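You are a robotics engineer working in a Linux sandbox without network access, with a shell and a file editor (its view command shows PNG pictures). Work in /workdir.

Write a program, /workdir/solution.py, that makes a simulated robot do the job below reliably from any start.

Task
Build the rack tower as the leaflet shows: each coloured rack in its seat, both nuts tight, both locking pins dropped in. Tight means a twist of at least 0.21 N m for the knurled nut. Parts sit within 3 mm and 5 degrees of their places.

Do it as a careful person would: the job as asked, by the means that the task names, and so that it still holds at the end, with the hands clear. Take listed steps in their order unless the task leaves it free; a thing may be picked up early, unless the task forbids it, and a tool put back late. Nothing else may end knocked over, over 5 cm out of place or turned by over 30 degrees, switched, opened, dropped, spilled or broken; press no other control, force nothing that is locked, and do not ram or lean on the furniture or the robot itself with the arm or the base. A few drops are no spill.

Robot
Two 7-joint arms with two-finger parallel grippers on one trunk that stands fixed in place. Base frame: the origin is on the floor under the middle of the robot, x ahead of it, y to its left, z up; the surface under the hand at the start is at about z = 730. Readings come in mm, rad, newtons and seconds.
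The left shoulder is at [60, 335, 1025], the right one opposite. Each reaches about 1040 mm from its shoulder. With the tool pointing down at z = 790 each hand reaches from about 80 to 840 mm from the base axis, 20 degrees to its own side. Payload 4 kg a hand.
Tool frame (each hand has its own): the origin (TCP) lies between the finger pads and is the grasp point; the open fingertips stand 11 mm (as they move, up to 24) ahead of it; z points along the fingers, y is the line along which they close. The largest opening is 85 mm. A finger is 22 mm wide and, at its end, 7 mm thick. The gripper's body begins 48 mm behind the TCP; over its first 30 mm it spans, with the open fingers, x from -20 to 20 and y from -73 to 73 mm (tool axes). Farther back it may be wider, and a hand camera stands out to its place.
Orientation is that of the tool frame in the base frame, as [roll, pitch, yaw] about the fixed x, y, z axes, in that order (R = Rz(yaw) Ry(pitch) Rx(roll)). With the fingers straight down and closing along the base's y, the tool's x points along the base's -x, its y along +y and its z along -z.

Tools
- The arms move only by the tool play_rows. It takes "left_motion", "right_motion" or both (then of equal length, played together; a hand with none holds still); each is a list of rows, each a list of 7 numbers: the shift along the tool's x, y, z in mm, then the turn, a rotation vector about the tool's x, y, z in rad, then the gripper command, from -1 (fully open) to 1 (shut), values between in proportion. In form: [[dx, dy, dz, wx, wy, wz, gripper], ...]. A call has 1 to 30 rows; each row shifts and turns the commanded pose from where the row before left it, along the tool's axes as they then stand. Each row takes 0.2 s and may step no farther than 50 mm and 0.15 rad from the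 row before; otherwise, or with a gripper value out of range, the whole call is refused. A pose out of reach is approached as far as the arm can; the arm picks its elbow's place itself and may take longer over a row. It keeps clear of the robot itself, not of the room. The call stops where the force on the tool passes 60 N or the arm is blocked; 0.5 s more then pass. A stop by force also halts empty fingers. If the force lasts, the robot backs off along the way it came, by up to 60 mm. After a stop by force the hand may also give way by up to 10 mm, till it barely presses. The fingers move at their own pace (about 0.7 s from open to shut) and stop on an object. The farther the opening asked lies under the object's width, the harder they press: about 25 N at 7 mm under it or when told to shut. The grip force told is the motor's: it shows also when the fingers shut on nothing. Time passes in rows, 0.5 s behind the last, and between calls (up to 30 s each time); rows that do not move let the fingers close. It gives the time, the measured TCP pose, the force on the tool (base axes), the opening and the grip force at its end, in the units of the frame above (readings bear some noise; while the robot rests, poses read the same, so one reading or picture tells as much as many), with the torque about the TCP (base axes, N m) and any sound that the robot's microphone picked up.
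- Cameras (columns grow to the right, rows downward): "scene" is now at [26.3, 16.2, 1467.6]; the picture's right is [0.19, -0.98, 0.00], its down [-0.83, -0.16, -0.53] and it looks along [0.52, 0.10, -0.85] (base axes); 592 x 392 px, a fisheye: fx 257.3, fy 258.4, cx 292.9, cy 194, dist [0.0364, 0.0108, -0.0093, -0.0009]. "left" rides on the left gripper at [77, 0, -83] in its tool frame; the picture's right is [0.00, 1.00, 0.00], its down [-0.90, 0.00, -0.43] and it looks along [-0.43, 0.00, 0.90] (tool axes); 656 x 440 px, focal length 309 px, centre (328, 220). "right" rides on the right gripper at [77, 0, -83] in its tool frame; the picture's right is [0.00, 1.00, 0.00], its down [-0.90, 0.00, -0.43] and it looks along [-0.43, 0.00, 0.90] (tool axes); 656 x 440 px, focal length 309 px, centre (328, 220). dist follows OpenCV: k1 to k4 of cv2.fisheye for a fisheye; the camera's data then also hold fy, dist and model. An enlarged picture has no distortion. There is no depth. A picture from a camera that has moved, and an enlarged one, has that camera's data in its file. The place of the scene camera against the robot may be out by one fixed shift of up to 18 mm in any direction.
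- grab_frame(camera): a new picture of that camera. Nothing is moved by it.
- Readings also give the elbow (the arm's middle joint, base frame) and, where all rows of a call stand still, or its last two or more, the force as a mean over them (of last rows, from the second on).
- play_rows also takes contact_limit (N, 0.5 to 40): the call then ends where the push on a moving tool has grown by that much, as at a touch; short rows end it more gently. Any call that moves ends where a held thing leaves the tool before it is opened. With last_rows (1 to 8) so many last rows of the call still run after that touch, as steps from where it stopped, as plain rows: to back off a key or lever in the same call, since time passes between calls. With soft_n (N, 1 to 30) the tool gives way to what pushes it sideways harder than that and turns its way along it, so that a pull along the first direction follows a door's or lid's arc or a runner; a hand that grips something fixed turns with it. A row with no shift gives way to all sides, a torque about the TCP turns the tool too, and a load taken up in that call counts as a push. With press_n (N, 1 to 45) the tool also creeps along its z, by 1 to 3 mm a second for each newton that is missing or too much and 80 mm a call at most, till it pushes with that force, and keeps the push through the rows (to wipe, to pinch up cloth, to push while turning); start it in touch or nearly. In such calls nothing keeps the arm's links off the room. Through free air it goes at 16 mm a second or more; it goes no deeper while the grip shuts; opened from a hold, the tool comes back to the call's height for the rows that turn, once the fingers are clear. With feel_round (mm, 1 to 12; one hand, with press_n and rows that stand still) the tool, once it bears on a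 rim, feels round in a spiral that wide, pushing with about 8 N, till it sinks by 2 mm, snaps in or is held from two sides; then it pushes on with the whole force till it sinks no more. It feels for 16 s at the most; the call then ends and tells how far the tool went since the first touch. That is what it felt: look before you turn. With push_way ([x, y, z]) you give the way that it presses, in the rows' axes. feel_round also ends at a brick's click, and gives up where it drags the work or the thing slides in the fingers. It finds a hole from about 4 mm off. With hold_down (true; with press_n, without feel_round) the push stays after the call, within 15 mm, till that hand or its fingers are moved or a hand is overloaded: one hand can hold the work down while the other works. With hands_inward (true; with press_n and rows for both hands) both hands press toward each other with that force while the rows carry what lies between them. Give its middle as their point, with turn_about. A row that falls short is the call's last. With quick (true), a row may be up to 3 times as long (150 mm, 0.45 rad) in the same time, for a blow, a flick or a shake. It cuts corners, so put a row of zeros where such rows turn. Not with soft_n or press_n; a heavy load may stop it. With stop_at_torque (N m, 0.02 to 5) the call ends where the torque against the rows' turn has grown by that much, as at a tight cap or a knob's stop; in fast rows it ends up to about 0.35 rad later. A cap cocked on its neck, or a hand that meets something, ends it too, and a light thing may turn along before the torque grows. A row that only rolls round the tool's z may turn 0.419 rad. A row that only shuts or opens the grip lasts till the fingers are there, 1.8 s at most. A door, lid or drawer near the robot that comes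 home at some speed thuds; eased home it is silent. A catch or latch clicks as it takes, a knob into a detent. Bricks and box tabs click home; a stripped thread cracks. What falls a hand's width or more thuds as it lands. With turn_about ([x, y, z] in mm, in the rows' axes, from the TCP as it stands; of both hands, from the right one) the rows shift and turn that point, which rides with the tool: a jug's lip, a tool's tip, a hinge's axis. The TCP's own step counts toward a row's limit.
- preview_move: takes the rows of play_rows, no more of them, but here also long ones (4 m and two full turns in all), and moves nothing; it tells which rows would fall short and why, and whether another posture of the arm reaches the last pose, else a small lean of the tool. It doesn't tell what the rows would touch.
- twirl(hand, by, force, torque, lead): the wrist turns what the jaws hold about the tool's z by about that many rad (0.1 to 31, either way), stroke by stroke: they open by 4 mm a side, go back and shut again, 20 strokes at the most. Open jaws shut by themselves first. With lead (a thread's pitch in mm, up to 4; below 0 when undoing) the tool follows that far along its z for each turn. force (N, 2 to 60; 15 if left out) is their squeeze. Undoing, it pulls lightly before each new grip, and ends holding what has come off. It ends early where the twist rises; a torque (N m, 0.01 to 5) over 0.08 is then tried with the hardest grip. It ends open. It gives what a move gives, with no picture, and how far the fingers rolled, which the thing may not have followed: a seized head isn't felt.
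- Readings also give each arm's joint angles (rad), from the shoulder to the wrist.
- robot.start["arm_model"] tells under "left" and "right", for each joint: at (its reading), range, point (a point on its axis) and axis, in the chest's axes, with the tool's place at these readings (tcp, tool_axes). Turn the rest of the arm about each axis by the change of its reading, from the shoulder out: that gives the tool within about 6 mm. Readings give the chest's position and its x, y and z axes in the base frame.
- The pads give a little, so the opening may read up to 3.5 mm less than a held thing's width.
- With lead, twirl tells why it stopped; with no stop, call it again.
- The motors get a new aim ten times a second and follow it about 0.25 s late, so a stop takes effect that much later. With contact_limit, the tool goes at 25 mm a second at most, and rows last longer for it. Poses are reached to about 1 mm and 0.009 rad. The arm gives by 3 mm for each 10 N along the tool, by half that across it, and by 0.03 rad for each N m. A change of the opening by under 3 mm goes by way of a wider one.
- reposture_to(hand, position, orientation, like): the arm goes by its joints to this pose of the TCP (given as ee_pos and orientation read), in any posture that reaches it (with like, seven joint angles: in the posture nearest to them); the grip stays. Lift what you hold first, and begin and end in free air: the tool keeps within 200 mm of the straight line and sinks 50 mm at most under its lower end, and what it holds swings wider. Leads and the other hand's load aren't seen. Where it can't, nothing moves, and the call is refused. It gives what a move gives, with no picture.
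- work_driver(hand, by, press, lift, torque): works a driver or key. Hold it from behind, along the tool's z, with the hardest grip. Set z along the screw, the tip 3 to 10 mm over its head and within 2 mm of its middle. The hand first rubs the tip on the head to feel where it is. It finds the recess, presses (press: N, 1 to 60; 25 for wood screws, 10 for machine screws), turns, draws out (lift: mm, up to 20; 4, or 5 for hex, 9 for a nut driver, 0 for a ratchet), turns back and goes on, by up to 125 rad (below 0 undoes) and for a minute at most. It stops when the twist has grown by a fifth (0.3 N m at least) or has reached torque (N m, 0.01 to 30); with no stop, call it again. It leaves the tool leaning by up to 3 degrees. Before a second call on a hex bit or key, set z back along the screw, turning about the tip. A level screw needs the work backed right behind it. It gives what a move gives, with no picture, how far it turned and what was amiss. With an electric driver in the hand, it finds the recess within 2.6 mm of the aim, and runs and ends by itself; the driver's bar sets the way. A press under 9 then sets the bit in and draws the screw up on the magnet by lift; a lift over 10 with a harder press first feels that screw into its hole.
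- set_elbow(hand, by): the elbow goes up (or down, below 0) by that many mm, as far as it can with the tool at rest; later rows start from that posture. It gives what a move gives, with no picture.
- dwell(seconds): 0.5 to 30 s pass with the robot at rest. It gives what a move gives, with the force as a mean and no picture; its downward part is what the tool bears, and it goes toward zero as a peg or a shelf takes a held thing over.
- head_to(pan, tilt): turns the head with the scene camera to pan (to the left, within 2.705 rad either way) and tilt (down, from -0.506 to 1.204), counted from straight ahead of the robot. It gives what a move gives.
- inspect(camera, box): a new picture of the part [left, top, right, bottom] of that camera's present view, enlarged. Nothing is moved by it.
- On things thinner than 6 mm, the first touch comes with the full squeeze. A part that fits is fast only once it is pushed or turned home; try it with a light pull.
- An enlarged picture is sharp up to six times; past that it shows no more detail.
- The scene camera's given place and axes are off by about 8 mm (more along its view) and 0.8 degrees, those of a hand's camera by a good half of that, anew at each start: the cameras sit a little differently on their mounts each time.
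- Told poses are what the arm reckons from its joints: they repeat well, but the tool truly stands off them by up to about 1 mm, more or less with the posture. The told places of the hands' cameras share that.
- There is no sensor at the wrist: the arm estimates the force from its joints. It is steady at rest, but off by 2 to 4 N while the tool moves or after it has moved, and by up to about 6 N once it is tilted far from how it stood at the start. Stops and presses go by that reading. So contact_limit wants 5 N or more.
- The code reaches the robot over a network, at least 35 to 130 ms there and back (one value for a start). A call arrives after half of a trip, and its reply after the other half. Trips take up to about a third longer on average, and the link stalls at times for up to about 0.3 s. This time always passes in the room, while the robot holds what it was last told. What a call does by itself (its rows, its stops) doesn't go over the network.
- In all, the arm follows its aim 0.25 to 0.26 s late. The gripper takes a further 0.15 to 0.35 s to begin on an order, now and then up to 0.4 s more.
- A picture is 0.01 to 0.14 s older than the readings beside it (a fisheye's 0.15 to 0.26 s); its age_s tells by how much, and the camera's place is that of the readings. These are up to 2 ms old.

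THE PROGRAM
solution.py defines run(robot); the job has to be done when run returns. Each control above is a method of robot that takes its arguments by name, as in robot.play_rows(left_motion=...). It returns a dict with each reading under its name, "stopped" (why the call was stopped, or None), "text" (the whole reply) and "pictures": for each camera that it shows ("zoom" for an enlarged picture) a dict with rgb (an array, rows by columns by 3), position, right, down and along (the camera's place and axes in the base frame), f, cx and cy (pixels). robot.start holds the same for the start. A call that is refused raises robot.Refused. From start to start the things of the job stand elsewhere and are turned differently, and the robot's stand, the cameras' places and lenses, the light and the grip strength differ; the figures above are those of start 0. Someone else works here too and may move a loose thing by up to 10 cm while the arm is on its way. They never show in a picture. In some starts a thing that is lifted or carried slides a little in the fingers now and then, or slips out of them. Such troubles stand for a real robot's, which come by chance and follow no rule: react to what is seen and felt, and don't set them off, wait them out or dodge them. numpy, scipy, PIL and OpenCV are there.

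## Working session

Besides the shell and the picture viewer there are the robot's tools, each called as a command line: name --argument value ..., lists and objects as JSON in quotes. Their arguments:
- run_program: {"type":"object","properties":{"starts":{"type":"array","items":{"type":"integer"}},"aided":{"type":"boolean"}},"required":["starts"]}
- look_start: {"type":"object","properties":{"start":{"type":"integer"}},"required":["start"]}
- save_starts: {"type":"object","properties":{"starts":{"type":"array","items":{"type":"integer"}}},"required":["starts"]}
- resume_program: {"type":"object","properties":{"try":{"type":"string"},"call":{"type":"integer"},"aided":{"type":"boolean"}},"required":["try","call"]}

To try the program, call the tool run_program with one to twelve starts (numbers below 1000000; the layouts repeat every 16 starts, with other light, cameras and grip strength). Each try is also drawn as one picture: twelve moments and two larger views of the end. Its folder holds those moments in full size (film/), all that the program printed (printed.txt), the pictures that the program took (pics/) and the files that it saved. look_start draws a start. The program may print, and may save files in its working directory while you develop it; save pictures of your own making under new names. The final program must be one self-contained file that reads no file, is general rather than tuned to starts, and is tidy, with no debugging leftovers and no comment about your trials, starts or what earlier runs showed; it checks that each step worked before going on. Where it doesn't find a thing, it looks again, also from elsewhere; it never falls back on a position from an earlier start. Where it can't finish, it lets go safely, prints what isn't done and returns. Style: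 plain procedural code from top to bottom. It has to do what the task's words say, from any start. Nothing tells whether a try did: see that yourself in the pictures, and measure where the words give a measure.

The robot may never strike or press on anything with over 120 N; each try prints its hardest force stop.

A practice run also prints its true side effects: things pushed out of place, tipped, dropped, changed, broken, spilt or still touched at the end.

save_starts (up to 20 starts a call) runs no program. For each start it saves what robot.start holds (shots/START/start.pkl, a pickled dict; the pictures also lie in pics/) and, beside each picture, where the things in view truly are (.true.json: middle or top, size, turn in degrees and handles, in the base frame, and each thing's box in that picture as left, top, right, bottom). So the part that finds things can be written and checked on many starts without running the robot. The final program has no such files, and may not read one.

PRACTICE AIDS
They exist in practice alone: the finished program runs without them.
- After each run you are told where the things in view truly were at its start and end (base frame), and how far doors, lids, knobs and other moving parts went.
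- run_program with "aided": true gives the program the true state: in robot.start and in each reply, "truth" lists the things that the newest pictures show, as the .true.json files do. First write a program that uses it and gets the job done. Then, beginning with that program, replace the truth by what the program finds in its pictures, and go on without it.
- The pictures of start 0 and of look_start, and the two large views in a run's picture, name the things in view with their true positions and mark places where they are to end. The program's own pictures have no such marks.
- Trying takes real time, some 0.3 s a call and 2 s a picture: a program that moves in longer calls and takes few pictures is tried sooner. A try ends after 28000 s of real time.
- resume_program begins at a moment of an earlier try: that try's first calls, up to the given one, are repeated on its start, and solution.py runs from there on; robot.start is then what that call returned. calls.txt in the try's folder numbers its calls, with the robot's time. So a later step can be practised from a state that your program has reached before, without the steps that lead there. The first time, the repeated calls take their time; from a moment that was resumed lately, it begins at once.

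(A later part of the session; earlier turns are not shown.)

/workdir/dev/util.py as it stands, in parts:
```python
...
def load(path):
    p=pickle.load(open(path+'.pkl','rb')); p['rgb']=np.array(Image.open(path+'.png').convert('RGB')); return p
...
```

```bash
cd /workdir; cat src/c_vision.py src/d_arms.py
```

```text
# ------------------------------------------------------------------ solids in space

def solids_at(placed):
    """One table of the solids of all (solids, pose) pairs: axes, middles, half sizes, roundness."""
    rows = np.vstack([solids for solids, _ in placed])
    axes = np.concatenate([np.tile(pose[:3, :3], (len(solids), 1, 1)) for solids, pose in placed])
    middles = np.vstack([place_of(pose, solids[:, :3]) for solids, pose in placed])
    return axes, middles, rows[:, 3:6], rows[:, 6] > 0


def crossings(points, ends, table):
    """Where the ways from the points to the ends enter and leave each solid, as shares of the way."""
    axes, middles, half, is_round = table
    half = half[:, None]
    start = (points - middles[:, None]) @ axes
    way = (ends - middles[:, None]) @ axes - start + 1e-9
    low, high = (-half - start) / way, (half - start) / way
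    enter, leave = np.minimum(low, high).max(2), np.maximum(low, high).min(2)
    a, b = (way[..., :2] ** 2).sum(2), (way * start)[..., :2].sum(2)
    root = np.sqrt(np.maximum(b * b - a * ((start[..., :2] ** 2).sum(2) - half[..., 0] ** 2), 0))
    return (np.where(is_round[:, None], np.maximum(enter, (-b - root) / a), enter),
            np.where(is_round[:, None], np.minimum(leave, (-b + root) / a), leave))


def hidden(points, eye, table):
    """Which points have a solid between them and the eye."""
    axes, middles, half, is_round = table
    centre = points.mean(0)
    ray = centre - eye
    along = np.clip((middles - eye) @ ray / (ray @ ray), 0, 1)
    near = (norm(eye + along[:, None] * ray - middles, axis=1)
            < norm(half, axis=1) + along * norm(points - centre, axis=1).max() + 30)
    enter, leave = crossings(points, eye, (axes[near], middles[near], half[near] - 0.3, is_round[near]))
    return (np.minimum(leave, 1) > np.maximum(enter, 0)).any(0)


def distances(points, table):
    """The distance of each point from the nearest solid, below 0 inside it."""
    axes, middles, half, is_round = table
    out = np.abs((points - middles[:, None]) @ axes)
    radial = np.hypot(out[is_round, :, 0], out[is_round, :, 1])
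    out[is_round, :, 0] = out[is_round, :, 1] = radial
    out -= half[:, None]
    out[is_round, :, 1] = np.minimum(out[is_round, :, 1], 0)
    return (norm(np.maximum(out, 0), axis=2) + np.minimum(out.max(2), 0)).min(0)


def heights_over(spots, table, ground):
    """How high the solids stand over the given x, y places."""
    count = len(spots)
    enter, leave = crossings(np.column_stack([spots, np.full(count, ground + 1000.0)]),
                             np.column_stack([spots, np.full(count, float(ground))]), table)
    return ground + 1000 * np.maximum((1 - enter) * (leave > enter), 0).max(0)


# ------------------------------------------------------------------ pictures and edges

def make_view(picture, hand, tool, opening):
    """A picture with its camera, its colour gradients and the gripper that is in its way."""
    rgb = picture["rgb"].astype(np.float32)
    tone = cv2.GaussianBlur(np.sqrt(rgb + 4), (0, 0), 0.8)
    axes = np.column_stack([picture["right"], picture["down"], picture["along"]])
    told = frame(picture["position"], Rotation.from_matrix(axes).as_matrix())
    return {"rgb": rgb, "tone": tone, "told": told, "camera": told, "hand": hand, "tool": tool,
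            "f": picture["f"], "centre": np.array([picture["cx"], picture["cy"]]) - 0.5,
            "gx": cv2.Sobel(tone, cv2.CV_32F, 1, 0, scale=1 / 8),
            "gy": cv2.Sobel(tone, cv2.CV_32F, 0, 1, scale=1 / 8),
            "gripper": (gripper_solids(opening, 1.5)[:FINGER_SOLIDS], tool)}


def pixels(view, points):
    """Pixels of points that are given in the camera's frame."""
    return view["f"] * points[..., :2] / np.maximum(points[..., 2:], 1) + view["centre"]


def project(view, points):
    return pixels(view, place_of(inv(view["camera"]), points))


def in_picture(view, uv, border=3):
    height, width = view["rgb"].shape[:2]
    return ((uv > border) & (uv < (width - 1 - border, height - 1 - border))).all(-1)


def sample(image, uv):
    grid = uv.astype(np.float32).reshape(uv.shape[0], -1, 2)
    values = cv2.remap(image, grid, None, cv2.INTER_LINEAR, borderMode=cv2.BORDER_REPLICATE)
    return values.reshape(uv.shape[:-1] + image.shape[2:])


def outline(model, eye):
    """Points and directions of a model's edges, with the contours of its cylinders seen from the eye."""
    edges = [model["edges"]]
    for x, y, z, radius, _, half, _ in model["cylinders"]:
        to_eye = eye - (x, y, z)
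        bearing = np.arctan2(to_eye[1], to_eye[0])
        spread = np.arccos(min(1.0, radius / (np.hypot(*to_eye[:2]) + 1e-9)))
        for angle in (bearing - spread, bearing + spread)[:2 * (spread > 0.1)]:
            foot = np.array([x + radius * np.cos(angle), y + radius * np.sin(angle), z])
            edges.append(line(foot - (0, 0, half - 1), foot + (0, 0, half - 1), 2 + half / 40))
        for end in (-1, 1):
            rim = circle(x, y, z + end * half, radius, 32)
            faces_eye = ((rim[:, :2] - (x, y)) @ to_eye[:2]) > radius ** 2
            edges.append(rim[faces_eye != (end * to_eye[2] > half)])
    return np.vstack(edges)


def seen_edges(model, pose, view, others):
    """The edge points of a model that a view shows, with their pixels, normals and pixels per mm."""
    eye = view["camera"][:3, 3]
    edges = outline(model, place_of(inv(pose), eye))
    to_camera = inv(view["camera"]) @ pose
    points = place_of(to_camera, edges[:, :3])
    uv = pixels(view, points)
    way = pixels(view, points + 0.2 * edges[:, 3:] @ to_camera[:3, :3].T) - uv
    scale = view["f"] / np.maximum(points[:, 2], 1)
    keep = in_picture(view, uv) & (points[:, 2] > 20) & (norm(way, axis=1) > 0.02 * scale)
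    if keep.any():
        table = solids_at([(model["solids"], pose), view["gripper"]] + others)
        keep[keep] = ~hidden(place_of(pose, edges[keep, :3]), eye, table)
    normal = way[keep, ::-1] * (1, -1) / norm(way[keep], axis=1, keepdims=True)
    if model["paint"] == "dark":
        outward = uv[keep] - pixels(view, place_of(to_camera, model["middle"]))
        normal *= np.sign((normal * outward).sum(1, keepdims=True))
    return edges[keep, :3], uv[keep], normal, scale[keep]


def edge_profiles(view, uv, normal, offsets, dark):
    """The strength of edges that run across each normal, at the offsets along it."""
    spots = uv[:, None] + normal[:, None] * offsets[..., None]
    gx, gy = sample(view["gx"], spots), sample(view["gy"], spots)
    nx, ny = normal[:, None, :1], normal[:, None, 1:]
    across, along = gx * nx + gy * ny, gy * nx - gx * ny
    strength = across.sum(2) / np.sqrt(3) if dark else norm(across, axis=2)
    return np.maximum(strength - 0.7 * norm(along, axis=2), 0)


def match_edges(model, pose, view, others, reach):
    """For each visible edge point, the likeliest edge in the picture within reach (mm)."""
    points, uv, normal, scale = seen_edges(model, pose, view, others)
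    if len(points) < 6:
        return None
    span = max(reach * np.median(scale), 1.5)
    step = max(0.5, span / 16)
    offsets = np.arange(-np.ceil(span / step) - 1, np.ceil(span / step) + 2) * step
    strength = edge_profiles(view, uv, normal, offsets, model["paint"] == "dark")
    before, at, after = strength[:, :-2], strength[:, 1:-1], strength[:, 2:]
    merit = np.sqrt(at) * (at >= before) * (at > after) * np.exp(-(offsets[1:-1] / span) ** 2)
    best = np.arange(len(points)), merit.argmax(1)
    bend = np.minimum(before[best] - 2 * at[best] + after[best], -1e-6)
    offset = offsets[1:-1][best[1]] + step * np.clip((before[best] - after[best]) / bend / 2, -1, 1)
    weight = np.clip((at[best] - 0.08) / 0.4, 0, 1) * (merit[best] > 0)
    return {"view": view, "points": points, "normal": normal, "scale": scale, "weight": weight,
            "target": uv + normal * offset[:, None], "offset": offset}


def solve(matches, relation, x, sigma, noise):
    """Robust least squares for x, where relation(x) gives each match's model in its camera's frame."""
    def errors(x):
        return np.concatenate([
            ((pixels(m["view"], place_of(pose, m["points"])) - m["target"]) * m["normal"]).sum(1) / m["scale"]
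            for m, pose in zip(matches, relation(x))])

    weight = np.concatenate([m["weight"] * min(1, 60 / len(m["weight"])) for m in matches])
    noise = np.maximum(noise, np.concatenate([0.3 / m["scale"] for m in matches]))
    error = errors(x)
    probe = np.minimum(sigma, 1) * 1e-3
    slope = np.column_stack([(errors(x + step) - error) / step.sum() for step in np.diag(probe)])
    change = np.zeros(len(x))
    for _ in range(5):
        pull = slope.T * (weight / noise ** 2 / (1 + ((error + slope @ change) / noise / 2) ** 2) ** 2)
        change = np.linalg.solve(pull @ slope + np.diag(sigma ** -2.0), -pull @ error - x / sigma ** 2)
    return x + change


def support(model, pose, views, others):
    """The share of a model's visible edge points that lie on an edge, and how many points that is."""
    hits = count = 0
    for view in views:
        match = match_edges(model, pose, view, others, 1.2)
        if match:
            hits += (match["weight"] * (np.abs(match["offset"]) < np.maximum(1, 0.7 * match["scale"]))).sum()
            count += len(match["weight"])
    return hits / (count + 10), count


def fit(model, pose, views, others, sigma, reaches):
    """Move a model from a guessed pose onto the edges in the views; sigma is the doubt of the guess."""
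    pivot = frame(place_of(pose, model["middle"]))
    sigma = np.array(sigma, float)
    x = np.zeros(6)

    def moved(x):
        return pivot @ small(x) @ inv(pivot) @ pose

    for reach in reaches:
        matches = [m for m in (match_edges(model, moved(x), v, others, reach) for v in views) if m]
        if not matches:
            break
        to_cameras = [inv(m["view"]["camera"]) for m in matches]
        x = solve(matches, lambda x: np.array(to_cameras) @ moved(x), x, sigma, reach / 4)
    return moved(x)


# ------------------------------------------------------------------ the arms' reach

HANDS = ("left", "right")
SIDE = {"left": 1, "right": -1}
SIGNS = {"left": np.array([-1, 1, 1, 1, 1, 1, 1]), "right": np.array([1, 1, -1, 1, -1, 1, -1])}
LIMITS = np.array([3.05, 2.2, 3.05, 2.53, 3.05, 2.04, 3.05])
UPPER_ARM, FOREARM, WRIST = 420.7, 314.4, 309.5
SWIVELS = rad([0, 15, -15, 30, -30, 45, -45, 60, -60])


def shoulder(hand):
    return np.array([60, 335.4 * SIDE[hand], 1024.8])


def pointing(place, bearing, lean=0.0):
    """A tool that points down, its camera toward the bearing; a lean above 0 lifts the camera."""
    return frame(place) @ turn("z", bearing) @ turn("y", -lean) @ turn("x", np.pi)


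def tool_at(hand, joints):
    pose = frame(shoulder(hand))
    for angle, axis, length in zip(joints * SIGNS[hand], "zyzyzyz", (0, UPPER_ARM, 0, FOREARM, 0, WRIST, 0)):
        pose = pose @ turn(axis, angle) @ shift(z=length)
    return pose @ turn("z", np.pi)


def turns(axis, angles):
    i, j = {"y": (2, 0), "z": (0, 1)}[axis]
    axes = np.zeros(np.shape(angles) + (3, 3)) + np.eye(3)
    axes[..., i, i] = axes[..., j, j] = np.cos(angles)
    axes[..., j, i], axes[..., i, j] = np.sin(angles), -np.sin(angles)
    return axes


def three_joints(axes, sign):
    """The angles about z, y and z that make up a rotation, the middle one with the given sign."""
    return np.stack([np.arctan2(sign * axes[..., 1, 2], sign * axes[..., 0, 2]),
                     sign * np.arccos(np.clip(axes[..., 2, 2], -1, 1)),
                     np.arctan2(sign * axes[..., 2, 1], -sign * axes[..., 2, 0])], -1)


def postures(hand, tools, near=None):
    """For each tool pose the easiest joint angles, and their strain, which is infinite out of reach."""
    tools = np.asarray(tools)
    wrist = tools[:, :3, 3] - WRIST * tools[:, :3, 2] - shoulder(hand)
    span = norm(wrist, axis=1)
    bend = np.arccos(np.clip((span ** 2 - UPPER_ARM ** 2 - FOREARM ** 2) / (2 * UPPER_ARM * FOREARM), -1, 1))
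    inner = np.arctan2(FOREARM * np.sin(bend), UPPER_ARM + FOREARM * np.cos(bend))
    upper = (turns("z", np.arctan2(wrist[:, 1], wrist[:, 0])) @ turns("y", np.arccos(wrist[:, 2] / span))
             @ turns("z", SWIVELS[:, None]) @ turns("y", -inner))
    rest = (upper @ turns("y", bend)).swapaxes(-1, -2) @ tools[:, :3, :3] @ turns("z", np.pi)
    elbow = np.broadcast_to(bend[:, None], upper.shape[:2] + (1,))
    joints = np.concatenate([np.concatenate([three_joints(upper, a), elbow, three_joints(rest, b)], -1)
                             for a in (1, -1) for b in (1, -1)]) * SIGNS[hand]
    room = LIMITS - np.abs(joints)
    strain = ((np.maximum(0.5 - room, 0) ** 2).sum(-1) * 8 + np.tile(SWIVELS, 4)[:, None] ** 2
              + 0.3 * joints[..., 2] ** 2 + 0.15 * joints[..., 4] ** 2 + np.maximum(span - 700, 0) / 30)
    strain[(room.min(-1) < 0.1) | (span > 731) | (wrist[:, 0] < 90)] = np.inf
    choice = strain + (0 if near is None else 0.6 * np.abs(joints - near).max(-1))
    best = choice.argmin(0), np.arange(len(tools))
    return joints[best], strain[best]


def posture(hand, tool, near=None):
    joints, strain = postures(hand, [tool], near)
    return joints[0] if np.isfinite(strain[0]) else None
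```

```bash
cd /workdir; cat src/e_find.py; cat dev/lib2.py dev/collect.py
```

```text
# ------------------------------------------------------------------ finding things

AREA, CELL = np.array([[200, -620], [1040, 740]]), 2.0
PAINTS = ("dark", "bright", "red")
UPRIGHT = np.eye(4)
COLOURS = {"red": (1, 0.44, 0.5), "yellow": (1, 0.91, 0.5), "green": (0.44, 1, 0.71), "blue": (0.35, 0.6, 1),
           "pink": (1, 0.65, 0.87), "white": (0.95, 0.97, 1)}

# How each kind of thing may lie: its pose on a surface, those surfaces above the table, the heights
# at which its outline is sought, and the turns to try.
LIES = {
    "base": [(UPRIGHT, (MAT - 12, MAT, MAT + 12), (16,), range(-45, 46, 3))],
    "leaflet": [(turn("y", rad(30)), (0,), (8, 48, 88), range(-30, 31, 2))],
    "shelf": [(UPRIGHT, (0, MAT, RESTS), (8,), range(0, 360, 3))],
    "top plate": [(UPRIGHT, (0, MAT, RESTS), (8,), range(0, 360, 3))],
    "rack": [(UPRIGHT, (0, MAT), (24, 40), range(0, 180, 10))],
    "spacer": [(UPRIGHT, (0, MAT), (16, 40), (0,)),
               (shift(-21, 0, 10) @ turn("y", np.pi / 2), (0, MAT), (8,), range(0, 180, 15))],
    "nut": [(UPRIGHT, (0, MAT), (16,), (0,)),
            (shift(-11.6, 0, 14.7) @ turn("y", np.pi / 2), (0, MAT), (16,), range(0, 180, 15))],
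    "pin": [(shift(-169, 0, 2.5) @ turn("y", rad(88.2)), (0, MAT), (8,), range(0, 360, 3))]}


def open_part(view):
    """The part of a picture that the gripper doesn't cover."""
    if "open" not in view:
        height, width = view["rgb"].shape[:2]
        u, v = np.meshgrid(np.arange(2, width, 4), np.arange(2, height, 4))
        rays = np.dstack([(np.dstack([u, v]) - view["centre"]) / view["f"], np.ones(u.shape)]).reshape(-1, 3)
        covered = hidden(place_of(view["camera"], 300 * rays), view["camera"][:3, 3], solids_at([view["gripper"]]))
        free = cv2.erode(1 - covered.reshape(u.shape).astype(np.float32), np.ones((5, 5)), borderValue=0)
        view["open"] = cv2.resize(free, (width, height))
    return view["open"]


def plan_maps(views, z, area):
    """A level plane as the views show it: the direction of its edges (two maps), and each of the PAINTS."""
    size = tuple(int(n) for n in (area[1] - area[0]) / CELL)
    total, seen = np.zeros(size[::-1] + (5,), np.float32), np.zeros(size[::-1], np.float32)
    plane = np.array([[CELL, 0, area[0, 0]], [0, CELL, area[0, 1]], [0, 0, z], [0, 0, 1]])
    for view in views:
        lens = np.array([[view["f"], 0, view["centre"][0]], [0, view["f"], view["centre"][1]], [0, 0, 1]])
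        warp = lens @ inv(view["camera"])[:3] @ plane
        weight, tone = (cv2.warpPerspective(image, warp, size, flags=cv2.INTER_LINEAR | cv2.WARP_INVERSE_MAP)
                        for image in (open_part(view), view["tone"]))
        x, y = np.arange(size[0]), np.arange(size[1])[:, None]
        depth = warp[2, 0] * x + warp[2, 1] * y + warp[2, 2]
        weight *= (depth > 60) * np.minimum(1, (view["camera"][2, 3] - z) / np.maximum(depth, 1))
        left, top, width, height = cv2.boundingRect((weight > 0).astype(np.uint8))
        if min(width, height) < 5:
            continue
        window = np.s_[top:top + height, left:left + width]
        tone, weight = tone[window], weight[window]
        gx, gy = cv2.Sobel(tone, cv2.CV_32F, 1, 0, scale=1 / 8), cv2.Sobel(tone, cv2.CV_32F, 0, 1, scale=1 / 8)
        xx, yy, xy = (np.einsum("ijk,ijk->ij", a, b) for a, b in ((gx, gx), (gy, gy), (gx, gy)))
        red, green, blue = cv2.split(tone)
        light = np.maximum(np.maximum(red, green), blue)
        around = cv2.morphologyEx(cv2.blur(light, (3, 3)), cv2.MORPH_CLOSE, np.ones((19, 19)))
        energy = xx + yy + 0.3
        coloured = (light - np.minimum(np.minimum(red, green), blue) - 2.5) / 2.5
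        knobbly = cv2.blur((xx + yy) / energy, (5, 5)) * np.clip(light / 4 - 2, 0, 1) * 1.5
        paints = [2.2 * (1 - light / (around + 1)), np.maximum(coloured, knobbly),
                  2.5 * (red - np.maximum(green, blue)) / (red + 1)]
        maps = cv2.merge([(xx - yy) / energy, 2 * xy / energy] + [np.clip(paint, 0, 1) for paint in paints])
        total[window] += maps * weight[..., None]
        seen[window] += weight
    return cv2.GaussianBlur(total / (seen[..., None] + 0.3), (0, 0), 0.8)


def stencil(model, pose, height):
    """What a model at the origin would show in the plan maps of a height."""
    edges = outline(model, place_of(inv(pose), (0, 0, 5000)))
    points, ways = place_of(pose, edges[:, :3]), edges[:, 3:] @ pose[:3, :3].T
    reach = int(norm(points[:, :2], axis=1).max() / CELL) + 5
    maps = np.zeros((2 * reach + 1, 2 * reach + 1, 5), np.float32)
    keep = (np.abs(points[:, 2] - height) < 7) & (np.abs(ways[:, 2]) < 0.9)
    if model["paint"] == "bright":
        keep &= points[:, 2] < 30
    double = 2 * np.arctan2(ways[keep, 1], ways[keep, 0])
    columns, rows = (np.rint(points[keep, :2] / CELL).astype(int) + reach).T
    np.add.at(maps[..., :2], (rows, columns), -np.column_stack([np.cos(double), np.sin(double)]) / max(keep.sum(), 1))
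    if model["paint"]:
        x, y = np.meshgrid(*[np.arange(-reach, reach + 1) * CELL] * 2)
        gap = distances(np.column_stack([x.ravel(), y.ravel(), np.full(x.size, height)]),
                        solids_at([(model["solids"], pose)])).reshape(x.shape)
        inside, ring = gap < 0.6, (gap > 2) & (gap < 8)
        maps[..., 2 + PAINTS.index(model["paint"])] = inside / inside.sum() - ring / ring.sum()
    return maps


def candidates(kind, views, area, table_z, maps, count):
    """The likeliest poses of a kind of thing in an area; maps keeps the plan maps for the next kind."""
    model, found = MODELS[kind], []
    for lie, surfaces, heights, yaws in LIES[kind]:
        for z in table_z + np.array(surfaces):
            for height in heights:
                if z + height not in maps:
                    maps[z + height] = cv2.split(plan_maps(views, z + height, area))
        best, chosen = {}, {}
        for yaw in yaws:
            stencils = [cv2.split(stencil(model, turn("z", rad(yaw)) @ lie, height)) for height in heights]
            for z in table_z + np.array(surfaces):
                score = sum(cv2.filter2D(plan, -1, kernel, borderType=cv2.BORDER_CONSTANT)
                            for height, kernels in zip(heights, stencils)
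                            for plan, kernel in zip(maps[z + height], kernels) if kernel.any()) / len(heights)
                chosen[z] = np.where(score > best.get(z, -1), yaw, chosen.get(z, 0))
                best[z] = np.maximum(score, best.get(z, -1))
        level = np.argmax(list(best.values()), 0)
        score = np.max(list(best.values()), 0)
        peaks = np.argwhere((score == cv2.dilate(score, np.ones((9, 9)))) & (score > 0.1))
        for row, column in peaks[np.argsort(-score[tuple(peaks.T)])[:count]]:
            z = list(best)[level[row, column]]
            pose = shift(*(area[0] + CELL * np.array([column, row])), z) @ turn("z", rad(chosen[z][row, column]))
            found.append((score[row, column], pose @ lie))
    return sorted(found, key=lambda entry: -entry[0])


def around(pose, reach):
    return pose[:2, 3] + np.array([[-reach], [reach]])


def base_in(view, guess):
    """The base as one view shows it by its told camera, which may be well out, and its support."""
    model, alone = MODELS["base"], [dict(view, camera=view["told"])]
    fits = [fit(model, pose, alone, [], (8, 8, 12, 0.015, 0.015, 0.03), (6, 4, 3, 2, 1.5))
            for _, pose in candidates("base", alone, around(guess, 170), TABLE_Z, {}, 3)
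            if apart(pose, guess)[0] < 45]
    return max([(support(model, pose, alone, [])[0], pose) for pose in fits], key=lambda f: f[0], default=(0, guess))


def showing(views, point, count):
    """The nearest views that have a point in their open part."""
    def shows(view):
        uv = project(view, np.array([point]))
        return in_picture(view, uv)[0] and sample(open_part(view), uv)[0] > 0.5
    return sorted(filter(shows, views), key=lambda view: norm(view["camera"][:3, 3] - point))[:count]


def find_base(views):
    for _, guess in candidates("base", views, AREA, TABLE_Z, {}, 6):
        for view in showing(views, guess[:3, 3], 4):
            share, pose = base_in(view, guess)
            if share > 0.6:
                return shift(*pose[:2, 3], TABLE_Z + MAT) @ turn("z", yaw_of(pose))
    return None


def calibrate(views, base):
    """Fit the base to all views of it, and for each hand the error of its arm and of its camera's mount."""
    model = MODELS["base"]
    singles = [(view, *base_in(view, base)) for view in showing(views, base[:3, 3], 20)]
    views = [view for view, share, _ in singles if share > 0.5]
    if min(sum(view["hand"] == hand for view in views) for hand in HANDS) < 3:
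        return None
    matches = [match_edges(model, pose, dict(view, camera=view["told"]), [], 1.5)
               for view, share, pose in singles if share > 0.5]
    sigma = np.r_[15, 15, 1, 1e-4, 1e-4, 0.05, [0.8, 0.8, 0.5, 5, 5, 8, 0.01, 0.01, 0.01] * 2,
                  [0.4, 0.4, 0.4, 0.001, 0.001, 0.001] * len(views)]

    def errors(x):
        return {hand: (shift(*own[:3]), small(own[3:])) for hand, own in zip(HANDS, x[6:24].reshape(2, 9))}

    def cameras(x):
        of = errors(x)
        return [of[view["hand"]][0] @ view["told"] @ of[view["hand"]][1] @ small(own)
                for view, own in zip(views, x[24:].reshape(-1, 6))]

    x = np.zeros(len(sigma))
    for noise in (20, 5, 1.5, 0.5, 0.4, 0.3):
        if noise < 0.5:
            matches = [match_edges(model, base @ small(x[:6]), dict(view, camera=camera), [], 4 * noise)
                       for view, camera in zip(views, cameras(x))]
        x = solve(matches, lambda x: inv(cameras(x)) @ base @ small(x[:6]), x, sigma, noise)
    return base @ small(x[:6]), errors(x)


def colour_of(model, pose, views, others):
    """The usual colour of a thing in the views, as square roots."""
    points = place_of(pose, model["skin"][::max(1, len(model["skin"]) // 150)])
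    points = points + 0.15 * (place_of(pose, model["middle"]) - points) * (model["paint"] is not None)
    tones = [np.zeros((0, 3))]
    for view in views:
        uv = project(view, points)
        seen = in_picture(view, uv) & ~hidden(points, view["camera"][:3, 3], solids_at([view["gripper"]] + others))
        if seen.any():
            tones.append(sample(view["tone"], uv[seen]))
    tones = np.vstack(tones)
    return np.median(tones, axis=0) if len(tones) else np.ones(3)


def at_rest(model, pose, ground):
    """The pose that a thing at that place would sink to on the table and the given solids."""
    if lean_of(pose) > 0.8:
        points = place_of(pose, model["skin"])
        return shift(z=(heights_over(points[:, :2], solids_at(ground), TABLE_Z) - points[:, 2]).max()) @ pose
    level = shift(*pose[:2, 3]) @ turn("z", yaw_of(pose))
    sole = model["skin"][model["skin"][:, 2] < 6]
    under = heights_over(place_of(level, sole)[:, :2], solids_at(ground), TABLE_Z)
    z, by_x, by_y = linprog((1, 0, 0), -np.column_stack([np.ones(len(sole)), sole[:, :2]]), sole[:, 2] - under,
                            bounds=[(None, None), (-0.4, 0.4), (-0.4, 0.4)]).x
    return level @ small((0, 0, z, np.arcsin(by_y), -np.arcsin(by_x), 0))


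def collar_down(pose, views, others):
    """A nut's pose with its brass collar at the end where the views show it."""
    collar = {"skin": surface(MODELS["nut"]["solids"][:1], 3), "middle": (0, 0, 2), "paint": "brass"}
    poses = pose, pose @ shift(z=23.3) @ turn("x", np.pi)
    tones = [colour_of(collar, each, views, others) for each in poses]
    warmth = [(tone[0] - tone[2]) / tone.max() for tone in tones]
    return poses[int(warmth[1] > warmth[0] + (0.3 if lean_of(pose) < 0.8 else 0))]


def refine(kind, pose, views, others):
    """Fit a thing from a rough pose; the first of the others is the board. Gives the pose and its support."""
    model = MODELS[kind]
    views = showing(views, place_of(pose, model["middle"] * (1, 1, 0.3 if kind in ("leaflet", "pin") else 1)), 6)

    def best_of(starts, sigma, reaches):
        fits = [fit(model, start, views, others, sigma, reaches) for start in starts]
        return max(((pose, support(model, pose, views, others)[0]) for pose in fits), key=lambda entry: entry[1])

    if kind == "leaflet":
        return best_of([pose], (6, 6, 0.1, 0.005, 0.005, 0.1), (6, 4, 3, 2, 1.5))
    if kind == "pin" and lean_of(pose) < 0.8:
        leans = [(a, b) for a in np.arange(-3, 4) * 0.06 for b in np.arange(-3, 4) * 0.06 if np.hypot(a, b) < 0.2]
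        return best_of([pose @ small((0, 0, 0, a, b, 0)) for a, b in leans], (3, 3, 1, 0.03, 0.03, 0.01), (6, 4, 2, 1.5))
    sigma = (5, 5, 1.5, 0.04, 0.04, 0.1)
    best = best_of([pose, at_rest(model, pose, others[:1])], sigma, (6, 4, 3, 2, 1.5))
    pitch = {"rack": 9, "shelf": 6, "top plate": 6}.get(kind, 3)
    spins = {"rack": (-0.15, 0.15), "shelf": (np.pi,), "top plate": (np.pi,)}.get(kind, ())
    for _ in range(3):
        heading = turn("z", yaw_of(best[0]))
        steps = [shift(*place_of(heading, (pitch * i, pitch * j, 0))) @ best[0]
                 for i, j in ((0, 0), (1, 0), (-1, 0), (0, 1), (0, -1))]
        steps += [best[0] @ turn("z", spin) for spin in spins]
        again = best_of([at_rest(model, step, others[:1]) for step in steps], sigma, (4, 3, 2, 1.5))
        if again[1] < best[1] + 0.01:
            break
        best = again
    return (collar_down(best[0], views, others), best[1]) if kind == "nut" else best


def colour_name(tone):
    """The rack colour that is nearest to a tone."""
    return min(COLOURS, key=lambda name: norm(tone / tone.max() - COLOURS[name]))


def clashes(kind, pose, others):
    """Whether a thing would lie in or under the others."""
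    skin = MODELS[kind]["skin"]
    points = place_of(pose, skin[::max(1, len(skin) // 100)])
    return (heights_over(points[:, :2], solids_at(others), TABLE_Z) > points[:, 2] + 2).mean() > 0.2


def plausible(kind, pose, views, others):
    """Whether a fitted thing has the colour of its kind and lies on something."""
    model = MODELS[kind]
    views = showing(views, place_of(pose, model["middle"]), 6)
    tone = colour_of(model, pose, views, others)
    points = place_of(pose, model["skin"])
    gap = (points[:, 2] - heights_over(points[:, :2], solids_at(others), TABLE_Z)).min()
    if kind in ("shelf", "top plate"):
        return (colour_name(tone) == "blue") == (kind == "top plate") and gap < 6
    return kind == "leaflet" or gap < 6 and (model["paint"] != "dark" or tone.max() < 11)


def find_things(wanted, views, others, area=AREA):
    """Find up to the wanted number of each kind; the first of the others is the board. Gives (kind, pose, support)."""
    found, maps, wanted = [], {}, dict(wanted)
    for group in (("leaflet",), ("top plate", "shelf"), ("rack",), ("nut", "spacer"), ("pin",)):
        guesses = [(score, kind, pose) for kind in group if wanted.get(kind)
                   for score, pose in candidates(kind, views, area, TABLE_Z, maps, 8 + 3 * wanted[kind])]
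        fits = []
        for _, kind, pose in sorted(guesses, key=lambda guess: -guess[0]):
            firm = [(k, p) for k, p, share in fits if share > 0.68]
            if (sum(k == kind for k, _ in firm) < wanted[kind] + (len(guesses) > 30)
                    and not clashes(kind, pose, others[1:] + [(MODELS[k]["solids"], p) for k, p in firm])):
                pose, share = refine(kind, pose, views, others)
                if share > 0.4 and plausible(kind, pose, views, others):
                    fits.append((kind, pose, share))
        for kind, pose, share in sorted(fits, key=lambda entry: -entry[2]):
            if wanted[kind] and not clashes(kind, pose, others):
                wanted[kind] -= 1
                others = others + [(MODELS[kind]["solids"], pose)]
                found.append((kind, pose, share))
    return found


import pickle
from PIL import Image
from types import SimpleNamespace
def tool_of(job,hand):
    return frame(job.now[hand+'_ee_pos'],Rotation.from_euler('xyz',job.now[hand+'_orientation']).as_matrix())
def joints_of(job,hand): return np.array(job.now[hand+'_joint angles'])
def rows_through(start, poses, opening, step=45, swing=0.14):
    rows = []
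    for goal in poses:
        distance, angle = apart(start, goal)
        count = int(max(1, np.ceil(distance / step), np.ceil(angle / swing)))
        way, spin = (goal[:3, 3] - start[:3, 3]) / count, rotation_vector(inv(start) @ goal) / count
        for _ in range(count):
            row = np.r_[way @ start[:3, :3], spin]
            start = start @ small(row)
            rows.append([*map(float, row), 1 - 2 * opening / 85])
    return rows
def go(job,hand,T,rows_first=True):
    q0=joints_of(job,hand); q=posture(hand,T,q0)
    if q is None: print('no ik',hand,T[:3,3].round()); return False
    t0=job.now['time']; how=''
    if rows_first:
        start=tool_of(job,hand)
        fine=[tool_at(hand,q0+(q-q0)*t) for t in np.linspace(0,1,21)]
        n=int(np.ceil(max(max(apart(a,b)[0]/44,apart(a,b)[1]/0.135) for a,b in zip(fine,fine[1:]))*20))
        rows=rows_through(start,[tool_at(hand,q0+(q-q0)*t) for t in np.linspace(0,1,n+1)[1:-1]]+[T],85,49,0.149)
        for i in range(0,len(rows),30):
            pv=job.robot.preview_move(**{hand+'_motion':rows[i:i+30]})
            if any('fall short' in k for k in pv): how+='P'; break
            job.now=job.robot.play_rows(**{hand+'_motion':rows[i:i+30]}); how+='r'
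    dq=joints_of(job,hand)-q
    if abs(dq).max()>0.6 or apart(tool_of(job,hand),T)[0]>5:
        try:
            job.now=job.robot.reposture_to(hand=hand,position=[float(v) for v in T[:3,3]],orientation=[float(v) for v in Rotation.from_matrix(T[:3,:3]).as_euler('xyz')],like=[float(v) for v in q]); how+='R'
        except job.robot.Refused as e:
            print('refused',hand,T[:3,3].round(),str(e)[:200]); return False
    job.log.append(f"{hand} {T[:3,3].round()} {how} span {abs(q-q0).max():.1f} dq {dq.round(1)} dt {job.now['time']-t0:.1f} {job.now['stopped'] or ''}")
    return True
def snap(job,hand,name,zoom=1):
    job.now=job.robot.dwell(seconds=0.5)
    r=job.robot.inspect(camera=hand,box=[int(v) for v in (328-328/zoom,220-220/zoom,328+328/zoom,220+220/zoom)]) if zoom>1 else job.robot.grab_frame(camera=hand)
    for k,p in r['pictures'].items():
        p=dict(p); p['reading']={a:b for a,b in job.now.items() if a not in('pictures','text')}
        Image.fromarray(p.pop('rgb')).save(f'{name}.png'); pickle.dump(p,open(f'{name}.pkl','wb'))
    job.truth+=r.get('truth',[])
CAMERA=shift(77,0,-83)@turn('y',rad(-25.5))
def viewing(target,bearing,lean,distance):
    R=pointing((0,0,0),bearing,lean)
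    return frame(np.array(target,float)-place_of(R@CAMERA,(0,0,distance)))@R
def run(robot):
    job=SimpleNamespace(robot=robot,now=robot.start,log=[],truth=list(robot.start['truth']))
    pin=min([t for t in robot.start['truth'] if t['name']=='locking pin'],key=lambda t:t['centre'][0])['centre']
    B=np.array([round((pin[0]-24-20)/50)*50+20,round((pin[1]+406-30)/50)*50+30,750.])
    park=lambda h:pointing((330,520*SIDE[h],1120),rad(20*SIDE[h]))
    go(job,'right',park('right'))
    for hand in HANDS:
        s=SIDE[hand]
        for k,(x,y,b,l) in enumerate([(420,130,0,30),(750,130,0,25),(750,440,0,25),(420,440,0,30)]):
            if go(job,hand,viewing((x,s*y+50,738),rad(b),rad(l),400)): snap(job,hand,f's_{hand}{k}')
        az=np.arctan2(B[1]-s*335,B[0]-60)
        for k,(b,l,d) in enumerate([(az+s*1.6,10,330),(az,50,330),(az,0,350),(az-s*1.6,10,330)]):
            for dl in (0,10,20,-10,-20) if k!=1 else (0,-10,-20):
                T=viewing(B+[0,0,40],b,rad(l+dl),d)
                if posture(hand,T) is None: T=viewing(B+[0,0,40],az+(b-az)*0.6,rad(l+dl+5),d)
                if posture(hand,T) is not None: break
            if go(job,hand,T): snap(job,hand,f'c_{hand}{k}')
        go(job,hand,park(hand))
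    open('log.txt','w').write('\n'.join(job.log)); pickle.dump((B,job.truth),open('truth.pkl','wb'))
```

```bash
cd /workdir; cat dev/tools.py dev/data.py dev/t_find.py dev/t_miss.py dev/par.sh dev/t_base.py dev/mont.py; ls runs; ls runs/007_start0 | head -60; ls shots | head -30
```

```text
import pickle, glob, json, sys, os
import numpy as np, cv2
from PIL import Image
np.set_printoptions(precision=3,suppress=True,linewidth=170)
def source(parts):
    return ''.join(open(f).read() for f in sorted(glob.glob('/workdir/src/*.py')) if os.path.basename(f)[0] in parts)
def use(g,parts='abcdefghijklmnop'):
    exec(compile(source(parts),'/workdir/dev/all.py','exec'),g); open('/workdir/dev/all.py','w').write(source(parts)); globals()['G']=g
def loadv(path):
    p=pickle.load(open(path+'.pkl','rb')); p['rgb']=np.array(Image.open(path+'.png').convert('RGB')); s=p['reading']
    h=min(('left','right'),key=lambda h:np.linalg.norm(p['position']-s[h+'_ee_pos']))
    T=G['frame'](s[h+'_ee_pos'],G['Rotation'].from_euler('xyz',s[h+'_orientation']).as_matrix())
    v=G['make_view'](p,h,T,s[h+'_gripper_width']); v['name']=path; v['reading']=s; return v
def draw(v,items,others=[],scale=2,crop=None,gain=1.0):
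    im=cv2.resize((255*(v['rgb']/255)**gain).astype('u1'),None,fx=scale,fy=scale,interpolation=cv2.INTER_CUBIC)
    al=[]
    for model,pose in items:
        _,uv,_,_=G['seen_edges'](model,pose,v,others); al.append(uv)
        for u in (uv+.5)*scale-.5: cv2.circle(im,(int(round(u[0]*8)),int(round(u[1]*8))),7,(255,40,0) if not model.get('red') else (0,255,0),-1,cv2.LINE_AA,3)
    if crop is not None and len(np.vstack(al)):
        uv=np.vstack(al)*scale; lo=np.maximum(uv.min(0)-crop,0).astype(int); hi=(uv.max(0)+crop).astype(int); im=im[lo[1]:hi[1],lo[0]:hi[0]]
    return im
def sheet(ims,out,cols=2,size=None):
    if size: ims=[cv2.resize(i,None,fx=min(size[0]/i.shape[1],size[1]/i.shape[0]),fy=min(size[0]/i.shape[1],size[1]/i.shape[0]),interpolation=cv2.INTER_AREA) for i in ims]
    w=max(i.shape[1] for i in ims);h=max(i.shape[0] for i in ims)
    M=np.zeros((h*((len(ims)+cols-1)//cols),w*cols,3),'u1')
    for k,i in enumerate(ims): M[(k//cols)*h:(k//cols)*h+i.shape[0],(k%cols)*w:(k%cols)*w+i.shape[1]]=i
    Image.fromarray(M).save(out)
def drawm(v,items,others=[],scale=3,crop=15,gain=0.8):
    "green: supported edge points, red: not"
    im=cv2.resize((255*(v['rgb']/255)**gain).astype('u1'),None,fx=scale,fy=scale,interpolation=cv2.INTER_CUBIC); al=[np.zeros((0,2))]
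    for model,pose in items:
        m=G['match_edges'](model,pose,v,others,1.2)
        if not m: continue
        uv=m['target']-m['normal']*m['offset'][:,None]; al.append(uv); ok=m['weight']*(np.abs(m['offset'])<np.maximum(1,.7*m['scale']))
        for u,o in zip((uv+.5)*scale-.5,ok): cv2.circle(im,(int(round(u[0]*8)),int(round(u[1]*8))),9,(0,255,0) if o>.5 else (255,0,0),-1,cv2.LINE_AA,3)
    uv=np.vstack(al)*scale
    if crop is not None and len(uv):
        lo=np.maximum(uv.min(0)-crop*scale,0).astype(int); hi=(uv.max(0)+crop*scale).astype(int); im=im[lo[1]:hi[1],lo[0]:hi[0]]
    return im
import sys,time; sys.path.insert(0,'/workdir/dev')
from tools import *
def run_of(s): return f'/workdir/runs/00{7+(s>7)}_start{s}'
def views_of(s): return [loadv(f[:-4]) for f in sorted(glob.glob(run_of(s)+'/[cs]_*.pkl'))]
def truth_of(s):
    B,truth=pickle.load(open(run_of(s)+'/truth.pkl','rb')); out=[]
    for t in truth:
        if not any(o['name']==t['name'] and np.linalg.norm(np.subtract(o['centre'],t['centre']))<6 for o in out): out.append(t)
    return B,out
def calibrated(s):
    views=views_of(s); d=pickle.load(open(f'/workdir/dev/cal/{s}.pkl','rb'))
    for v,c in zip(views,d['cams']): v['camera']=c
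    return views,d['base'],d['mounts']
KIND={'tower shelf':'shelf','tower top plate':'top plate','tower spacer':'spacer','locking pin':'pin'}
def true_pose(t,others):
    g=sys.modules['tools'].G; kind=KIND.get(t['name'],'rack'); M=g['MODELS'][kind]; R=g['turn']('z',np.radians(t['yaw']+90))
    if kind=='spacer' and t['tilt']>45: R=g['turn']('z',np.radians(t['yaw']))@g['turn']('y',np.pi/2)
    P=g['shift'](*t['centre'])@R@g['shift'](*-M['middle'])
    if kind in('rack','shelf','top plate') and t['tilt']>0:
        for _ in range(3):
            P=g['at_rest'](M,P,others[:1]); P=g['shift'](*(t['centre']-g['place_of'](P,M['middle']))[:2])@P
    return kind,P
from data import *
use(globals(),'abcde')
NAME={'shelf':'tower shelf','top plate':'tower top plate','rack':'half rack','spacer':'tower spacer','pin':'locking pin'}
for s in map(int,sys.argv[1:]):
    views,base,m=calibrated(s); B,truth=truth_of(s); out=f'{s}'
    others=[(BOARD,base),(MODELS['base']['solids'],base)]; t0=time.time()
    f=find_things({'leaflet':1,'shelf':2,'top plate':1,'rack':6,'spacer':6,'nut':2},views,others); last=None; tones=[]
    for kind,p,sup in sorted(f,key=lambda e:e[0]):
        if kind!=last: out+=f' |{kind[:3]}'; last=kind
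        T=[t for t in truth if NAME.get(kind,'?') in t['name']]; mid=place_of(p,MODELS[kind]['middle'])
        out+=f' {sup*100:.0f}'
        if kind=='nut' and lean_of(p)>.1: out+=f'[{np.degrees(lean_of(p)):.0f} {p[:2,2].round(1)}]'
        tone=colour_of(MODELS[kind],p,showing(views,mid,6),others)
        if T:
            t=min(T,key=lambda t:norm(mid-t['centre'])); d=norm(mid-t['centre']); out+='' if d<2.5 else f'(+{d:.0f})'
            if kind=='rack' and colour_name(tone) not in t['name']: out+='COL'
            tones.append((t['name'],tone))
        else: tones.append((kind,tone))
    for x in (24,84):
        p,sup=refine('pin',base@shift(x,-406,4),views,others); out+=f' pin {sup*100:.0f}/{np.degrees(lean_of(p)):.0f}'
    print(out,f'n={len(f)} {time.time()-t0:.0f}s'); pickle.dump((f,tones),open(f'dev/cal/f{s}.pkl','wb'))
from data import *
use(globals(),'abcde')
ims=[]
for s in map(int,sys.argv[1:]):
    views,base,m=calibrated(s); B,truth=truth_of(s); others=[(BOARD,base),(MODELS['base']['solids'],base)]
    f,_=pickle.load(open(f'dev/cal/f{s}.pkl','rb')); mids=[place_of(p,MODELS[k]['middle']) for k,p,_ in f]; maps={}
    for t in truth:
        if 'pin' in t['name'] or min(norm(x-t['centre']) for x in mids)<4.5: continue
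        kind,P=true_pose(t,others); P2,sup=refine(kind,P,views,others); c=candidates(kind,views,AREA,730,maps,60)
        r=[(i,round(float(a),2),(place_of(p,MODELS[kind]['middle'])-t['centre']).round().tolist(),round(np.degrees(yaw_of(inv(P)@p)))) for i,(a,p) in enumerate(c) if norm((place_of(p,MODELS[kind]['middle'])-t['centre'])[:2])<25]
        vs=showing(views,P2[:3,3],6); print(s,t['name'],t['centre'],t['tilt'],'sup',round(sup,2),'views',len(vs),r[:4], 'clash',clashes(kind,P2,others+[(MODELS[k]['solids'],p) for k,p,_ in f]),plausible(kind,P2,views,others))
        ims+=[drawm(v,[(MODELS[kind],P2)],others) for v in (vs*3)[:2]]
    if sum(k=='nut' for k,_,_ in f)<2:
        for a,p in candidates('nut',views,AREA,730,maps,3):
            p2,sup=refine('nut',p,views,others); vs=showing(views,p2[:3,3],6); print(s,'nut',round(a,2),p2[:3,3].round(),round(sup,2),len(vs),clashes('nut',p2,others),plausible('nut',p2,views,others))
            if a>.95: ims+=[drawm(v,[(MODELS['nut'],p2)],others) for v in (vs*3)[:2]]
sheet(ims,'view/a.png',8,(220,220))
#!/bin/bash
# par.sh script args... : splits args in two halves
cd /workdir; s=$1; shift; a=("$@"); n=$(( (${#a[@]}+1)/2 ))
export OMP_NUM_THREADS=1 OPENBLAS_NUM_THREADS=1
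python3 $s "${a[@]:0:$n}" > /tmp/a.txt 2>&1 &
python3 $s "${a[@]:$n}" > /tmp/b.txt 2>&1; wait; cat /tmp/a.txt /tmp/b.txt
from data import *
use(globals(),'abcde')
for s in map(int,sys.argv[1:]):
    views=views_of(s); B,truth=truth_of(s); t=time.time()
    b=find_base([v for v in views if '/s_' in v['name']]); t1=time.time()
    base,m=calibrate(views,b); t2=time.time()
    for v in views: v['camera']=m[v['hand']][0]@v['told']@m[v['hand']][1]
    print(s,(b[:2,3]-B[:2]).round(),base[:3,3]-[B[0],B[1],738],round(np.degrees(yaw_of(base)),2),round(support(MODELS['base'],base,views,[])[0],2),[m[h][1][:3,3].round(1) for h in m],[m[h][0][:3,3].round(1) for h in m],round(t1-t,1),round(t2-t1,1))
    pickle.dump(dict(cams=[v['camera'] for v in views],base=base,mounts=m),open(f'dev/cal/{s}.pkl','wb'))
import sys
from PIL import Image, ImageDraw
# usage: mont.py out cols scale rot files...
out,cols,scale,rot=sys.argv[1],int(sys.argv[2]),float(sys.argv[3]),int(sys.argv[4])
fs=sys.argv[5:]
ims=[Image.open(f).convert('RGB').rotate(rot,expand=True) for f in fs]
w=int(max(i.size[0] for i in ims)*scale);h=int(max(i.size[1] for i in ims)*scale)
M=Image.new('RGB',(w*cols,h*((len(ims)+cols-1)//cols)))
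for k,(f,im) in enumerate(zip(fs,ims)):
    im=im.resize((int(im.size[0]*scale),int(im.size[1]*scale)),Image.LANCZOS)
    d=ImageDraw.Draw(im); s='/'.join(f.split('/')[-2:])[-30:]; d.rectangle([0,0,6*len(s)+4,11],fill=0); d.text((2,0),s,fill=(255,255,0))
    M.paste(im,((k%cols)*w,(k//cols)*h))
M.save(out)
002_start0
003_start1
003_start12
003_start14
003_start2
003_start21
003_start3
003_start4
003_start9
004_start0
005_start1
006_start0
006_start9
007_start0
007_start1
007_start2
007_start3
007_start4
007_start5
007_start6
007_start7
008_start10
008_start11
008_start12
008_start13
008_start14
008_start15
008_start8
008_start9
c_left0.pkl
c_left0.png
c_left1.pkl
c_left1.png
c_left2.pkl
c_left2.png
c_left3.pkl
c_left3.png
c_right0.pkl
c_right0.png
c_right1.pkl
c_right1.png
c_right2.pkl
c_right2.png
c_right3.pkl
c_right3.png
calls.txt
film
film.png
log.txt
pics
printed.txt
s_left0.pkl
s_left0.png
s_left1.pkl
s_left1.png
s_left2.pkl
s_left2.png
s_left3.pkl
s_left3.png
s_right0.pkl
s_right0.png
s_right1.pkl
s_right1.png
s_right2.pkl
s_right2.png
s_right3.pkl
s_right3.png
solution.py
truth.pkl
0
1
10
11
12
13
14
15
2
3
4
5
6
7
8
9
```

View /workdir/start0/pics/000_scene.png

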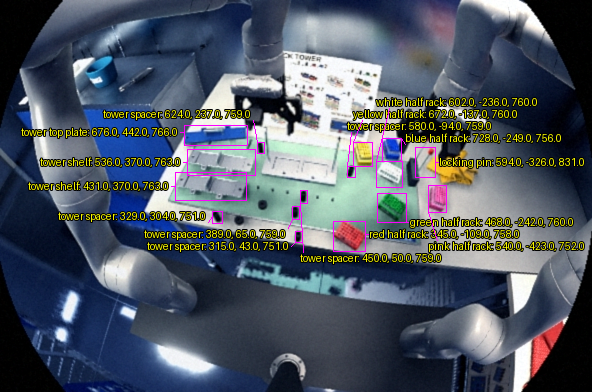

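```bash
cd /workdir; python3 dev/mont.py view/a.png 3 0.9 0 runs/007_start0/s_left[0-3].png runs/007_start0/s_right[0-3].png runs/007_start0/c_left1.png; cat runs/007_start0/calls.txt | head -30; cat runs/007_start0/printed.txt | head; python3 - <<'E'
import pickle
B,t=pickle.load(open('/workdir/runs/007_start0/truth.pkl','rb'))
seen=set()
for x in t:
    k=(x['name'],tuple(round(c/5) for c in x['centre']))
    if k in seen: continue
    seen.add(k); print({a:b for a,b in x.items() if a not in('box',)})
E
```

```text
1 0.1 s preview_move
2 5.9 s play_rows
3 6.1 s preview_move
4 11.6 s play_rows
5 12.7 s dwell
6 12.8 s grab_frame
7 13.2 s preview_move
8 15.8 s play_rows
9 16.9 s dwell
10 17.0 s grab_frame
11 17.4 s preview_move
12 19.6 s play_rows
13 20.7 s dwell
14 20.8 s grab_frame
15 21.2 s preview_move
16 23.8 s play_rows
17 26.4 s reposture_to
18 27.5 s dwell
19 27.6 s grab_frame
20 28.0 s preview_move
21 31.5 s play_rows
22 32.6 s dwell
23 32.8 s grab_frame
24 33.1 s preview_move
25 36.7 s play_rows
26 37.8 s dwell
27 37.9 s grab_frame
28 38.3 s preview_move
29 40.5 s play_rows
30 41.7 s dwell
{'name': 'blue half rack', 'centre': [728.0, -249.0, 756.0], 'size': [82.0, 53.0, 44.0], 'yaw': -172.0, 'tilt': 6, 'foot_top_z': [730.0, 783.0]}
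{'name': 'tower spacer', 'centre': [580.0, -94.0, 759.0], 'size': [20.0, 19.0, 42.0], 'yaw': -138.0, 'tilt': 0, 'foot_top_z': [738.0, 780.0]}
{'name': 'red half rack', 'centre': [345.0, -109.0, 758.0], 'size': [82.0, 53.0, 44.0], 'yaw': 65.0, 'tilt': 9, 'foot_top_z': [730.0, 786.0]}
{'name': 'tower spacer', 'centre': [389.0, 65.0, 759.0], 'size': [20.0, 19.0, 42.0], 'yaw': 82.0, 'tilt': 0, 'foot_top_z': [738.0, 780.0]}
{'name': 'tower shelf', 'centre': [431.0, 370.0, 763.0], 'size': [250.0, 77.0, 35.0], 'yaw': -90.0, 'tilt': 0, 'foot_top_z': [746.0, 781.0]}
{'name': 'yellow half rack', 'centre': [672.0, -137.0, 760.0], 'size': [82.0, 53.0, 44.0], 'yaw': -167.0, 'tilt': 0, 'foot_top_z': [738.0, 782.0]}
{'name': 'tower spacer', 'centre': [315.0, 43.0, 751.0], 'size': [20.0, 19.0, 42.0], 'yaw': -97.0, 'tilt': 0, 'foot_top_z': [730.0, 772.0]}
{'name': 'green half rack', 'centre': [468.0, -242.0, 760.0], 'size': [82.0, 53.0, 44.0], 'yaw': 59.0, 'tilt': 0, 'foot_top_z': [738.0, 782.0]}
{'name': 'tower spacer', 'centre': [329.0, 304.0, 751.0], 'size': [20.0, 19.0, 42.0], 'yaw': -10.0, 'tilt': 0, 'foot_top_z': [730.0, 772.0]}
{'name': 'tower shelf', 'centre': [536.0, 370.0, 763.0], 'size': [250.0, 77.0, 35.0], 'yaw': -90.0, 'tilt': 0, 'foot_top_z': [746.0, 781.0]}
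{'name': 'white half rack', 'centre': [602.0, -236.0, 760.0], 'size': [82.0, 53.0, 44.0], 'yaw': -113.0, 'tilt': 0, 'foot_top_z': [738.0, 782.0]}
{'name': 'tower spacer', 'centre': [450.0, 50.0, 759.0], 'size': [20.0, 19.0, 42.0], 'yaw': -32.0, 'tilt': 0, 'foot_top_z': [738.0, 780.0]}
{'name': 'pink half rack', 'centre': [540.0, -423.0, 752.0], 'size': [82.0, 53.0, 44.0], 'yaw': -10.0, 'tilt': 0, 'foot_top_z': [730.0, 774.0]}
{'name': 'tower spacer', 'centre': [624.0, 237.0, 759.0], 'size': [20.0, 19.0, 42.0], 'yaw': -40.0, 'tilt': 0, 'foot_top_z': [738.0, 780.0]}
{'name': 'tower top plate', 'centre': [676.0, 442.0, 766.0], 'size': [250.0, 77.0, 40.0], 'yaw': 108.0, 'tilt': 3, 'foot_top_z': [738.0, 794.0]}
{'name': 'locking pin', 'centre': [594.0, -326.0, 831.0], 'size': [16.0, 16.0, 178.0], 'yaw': -90.0, 'tilt': 1, 'foot_top_z': [742.0, 920.0]}
```

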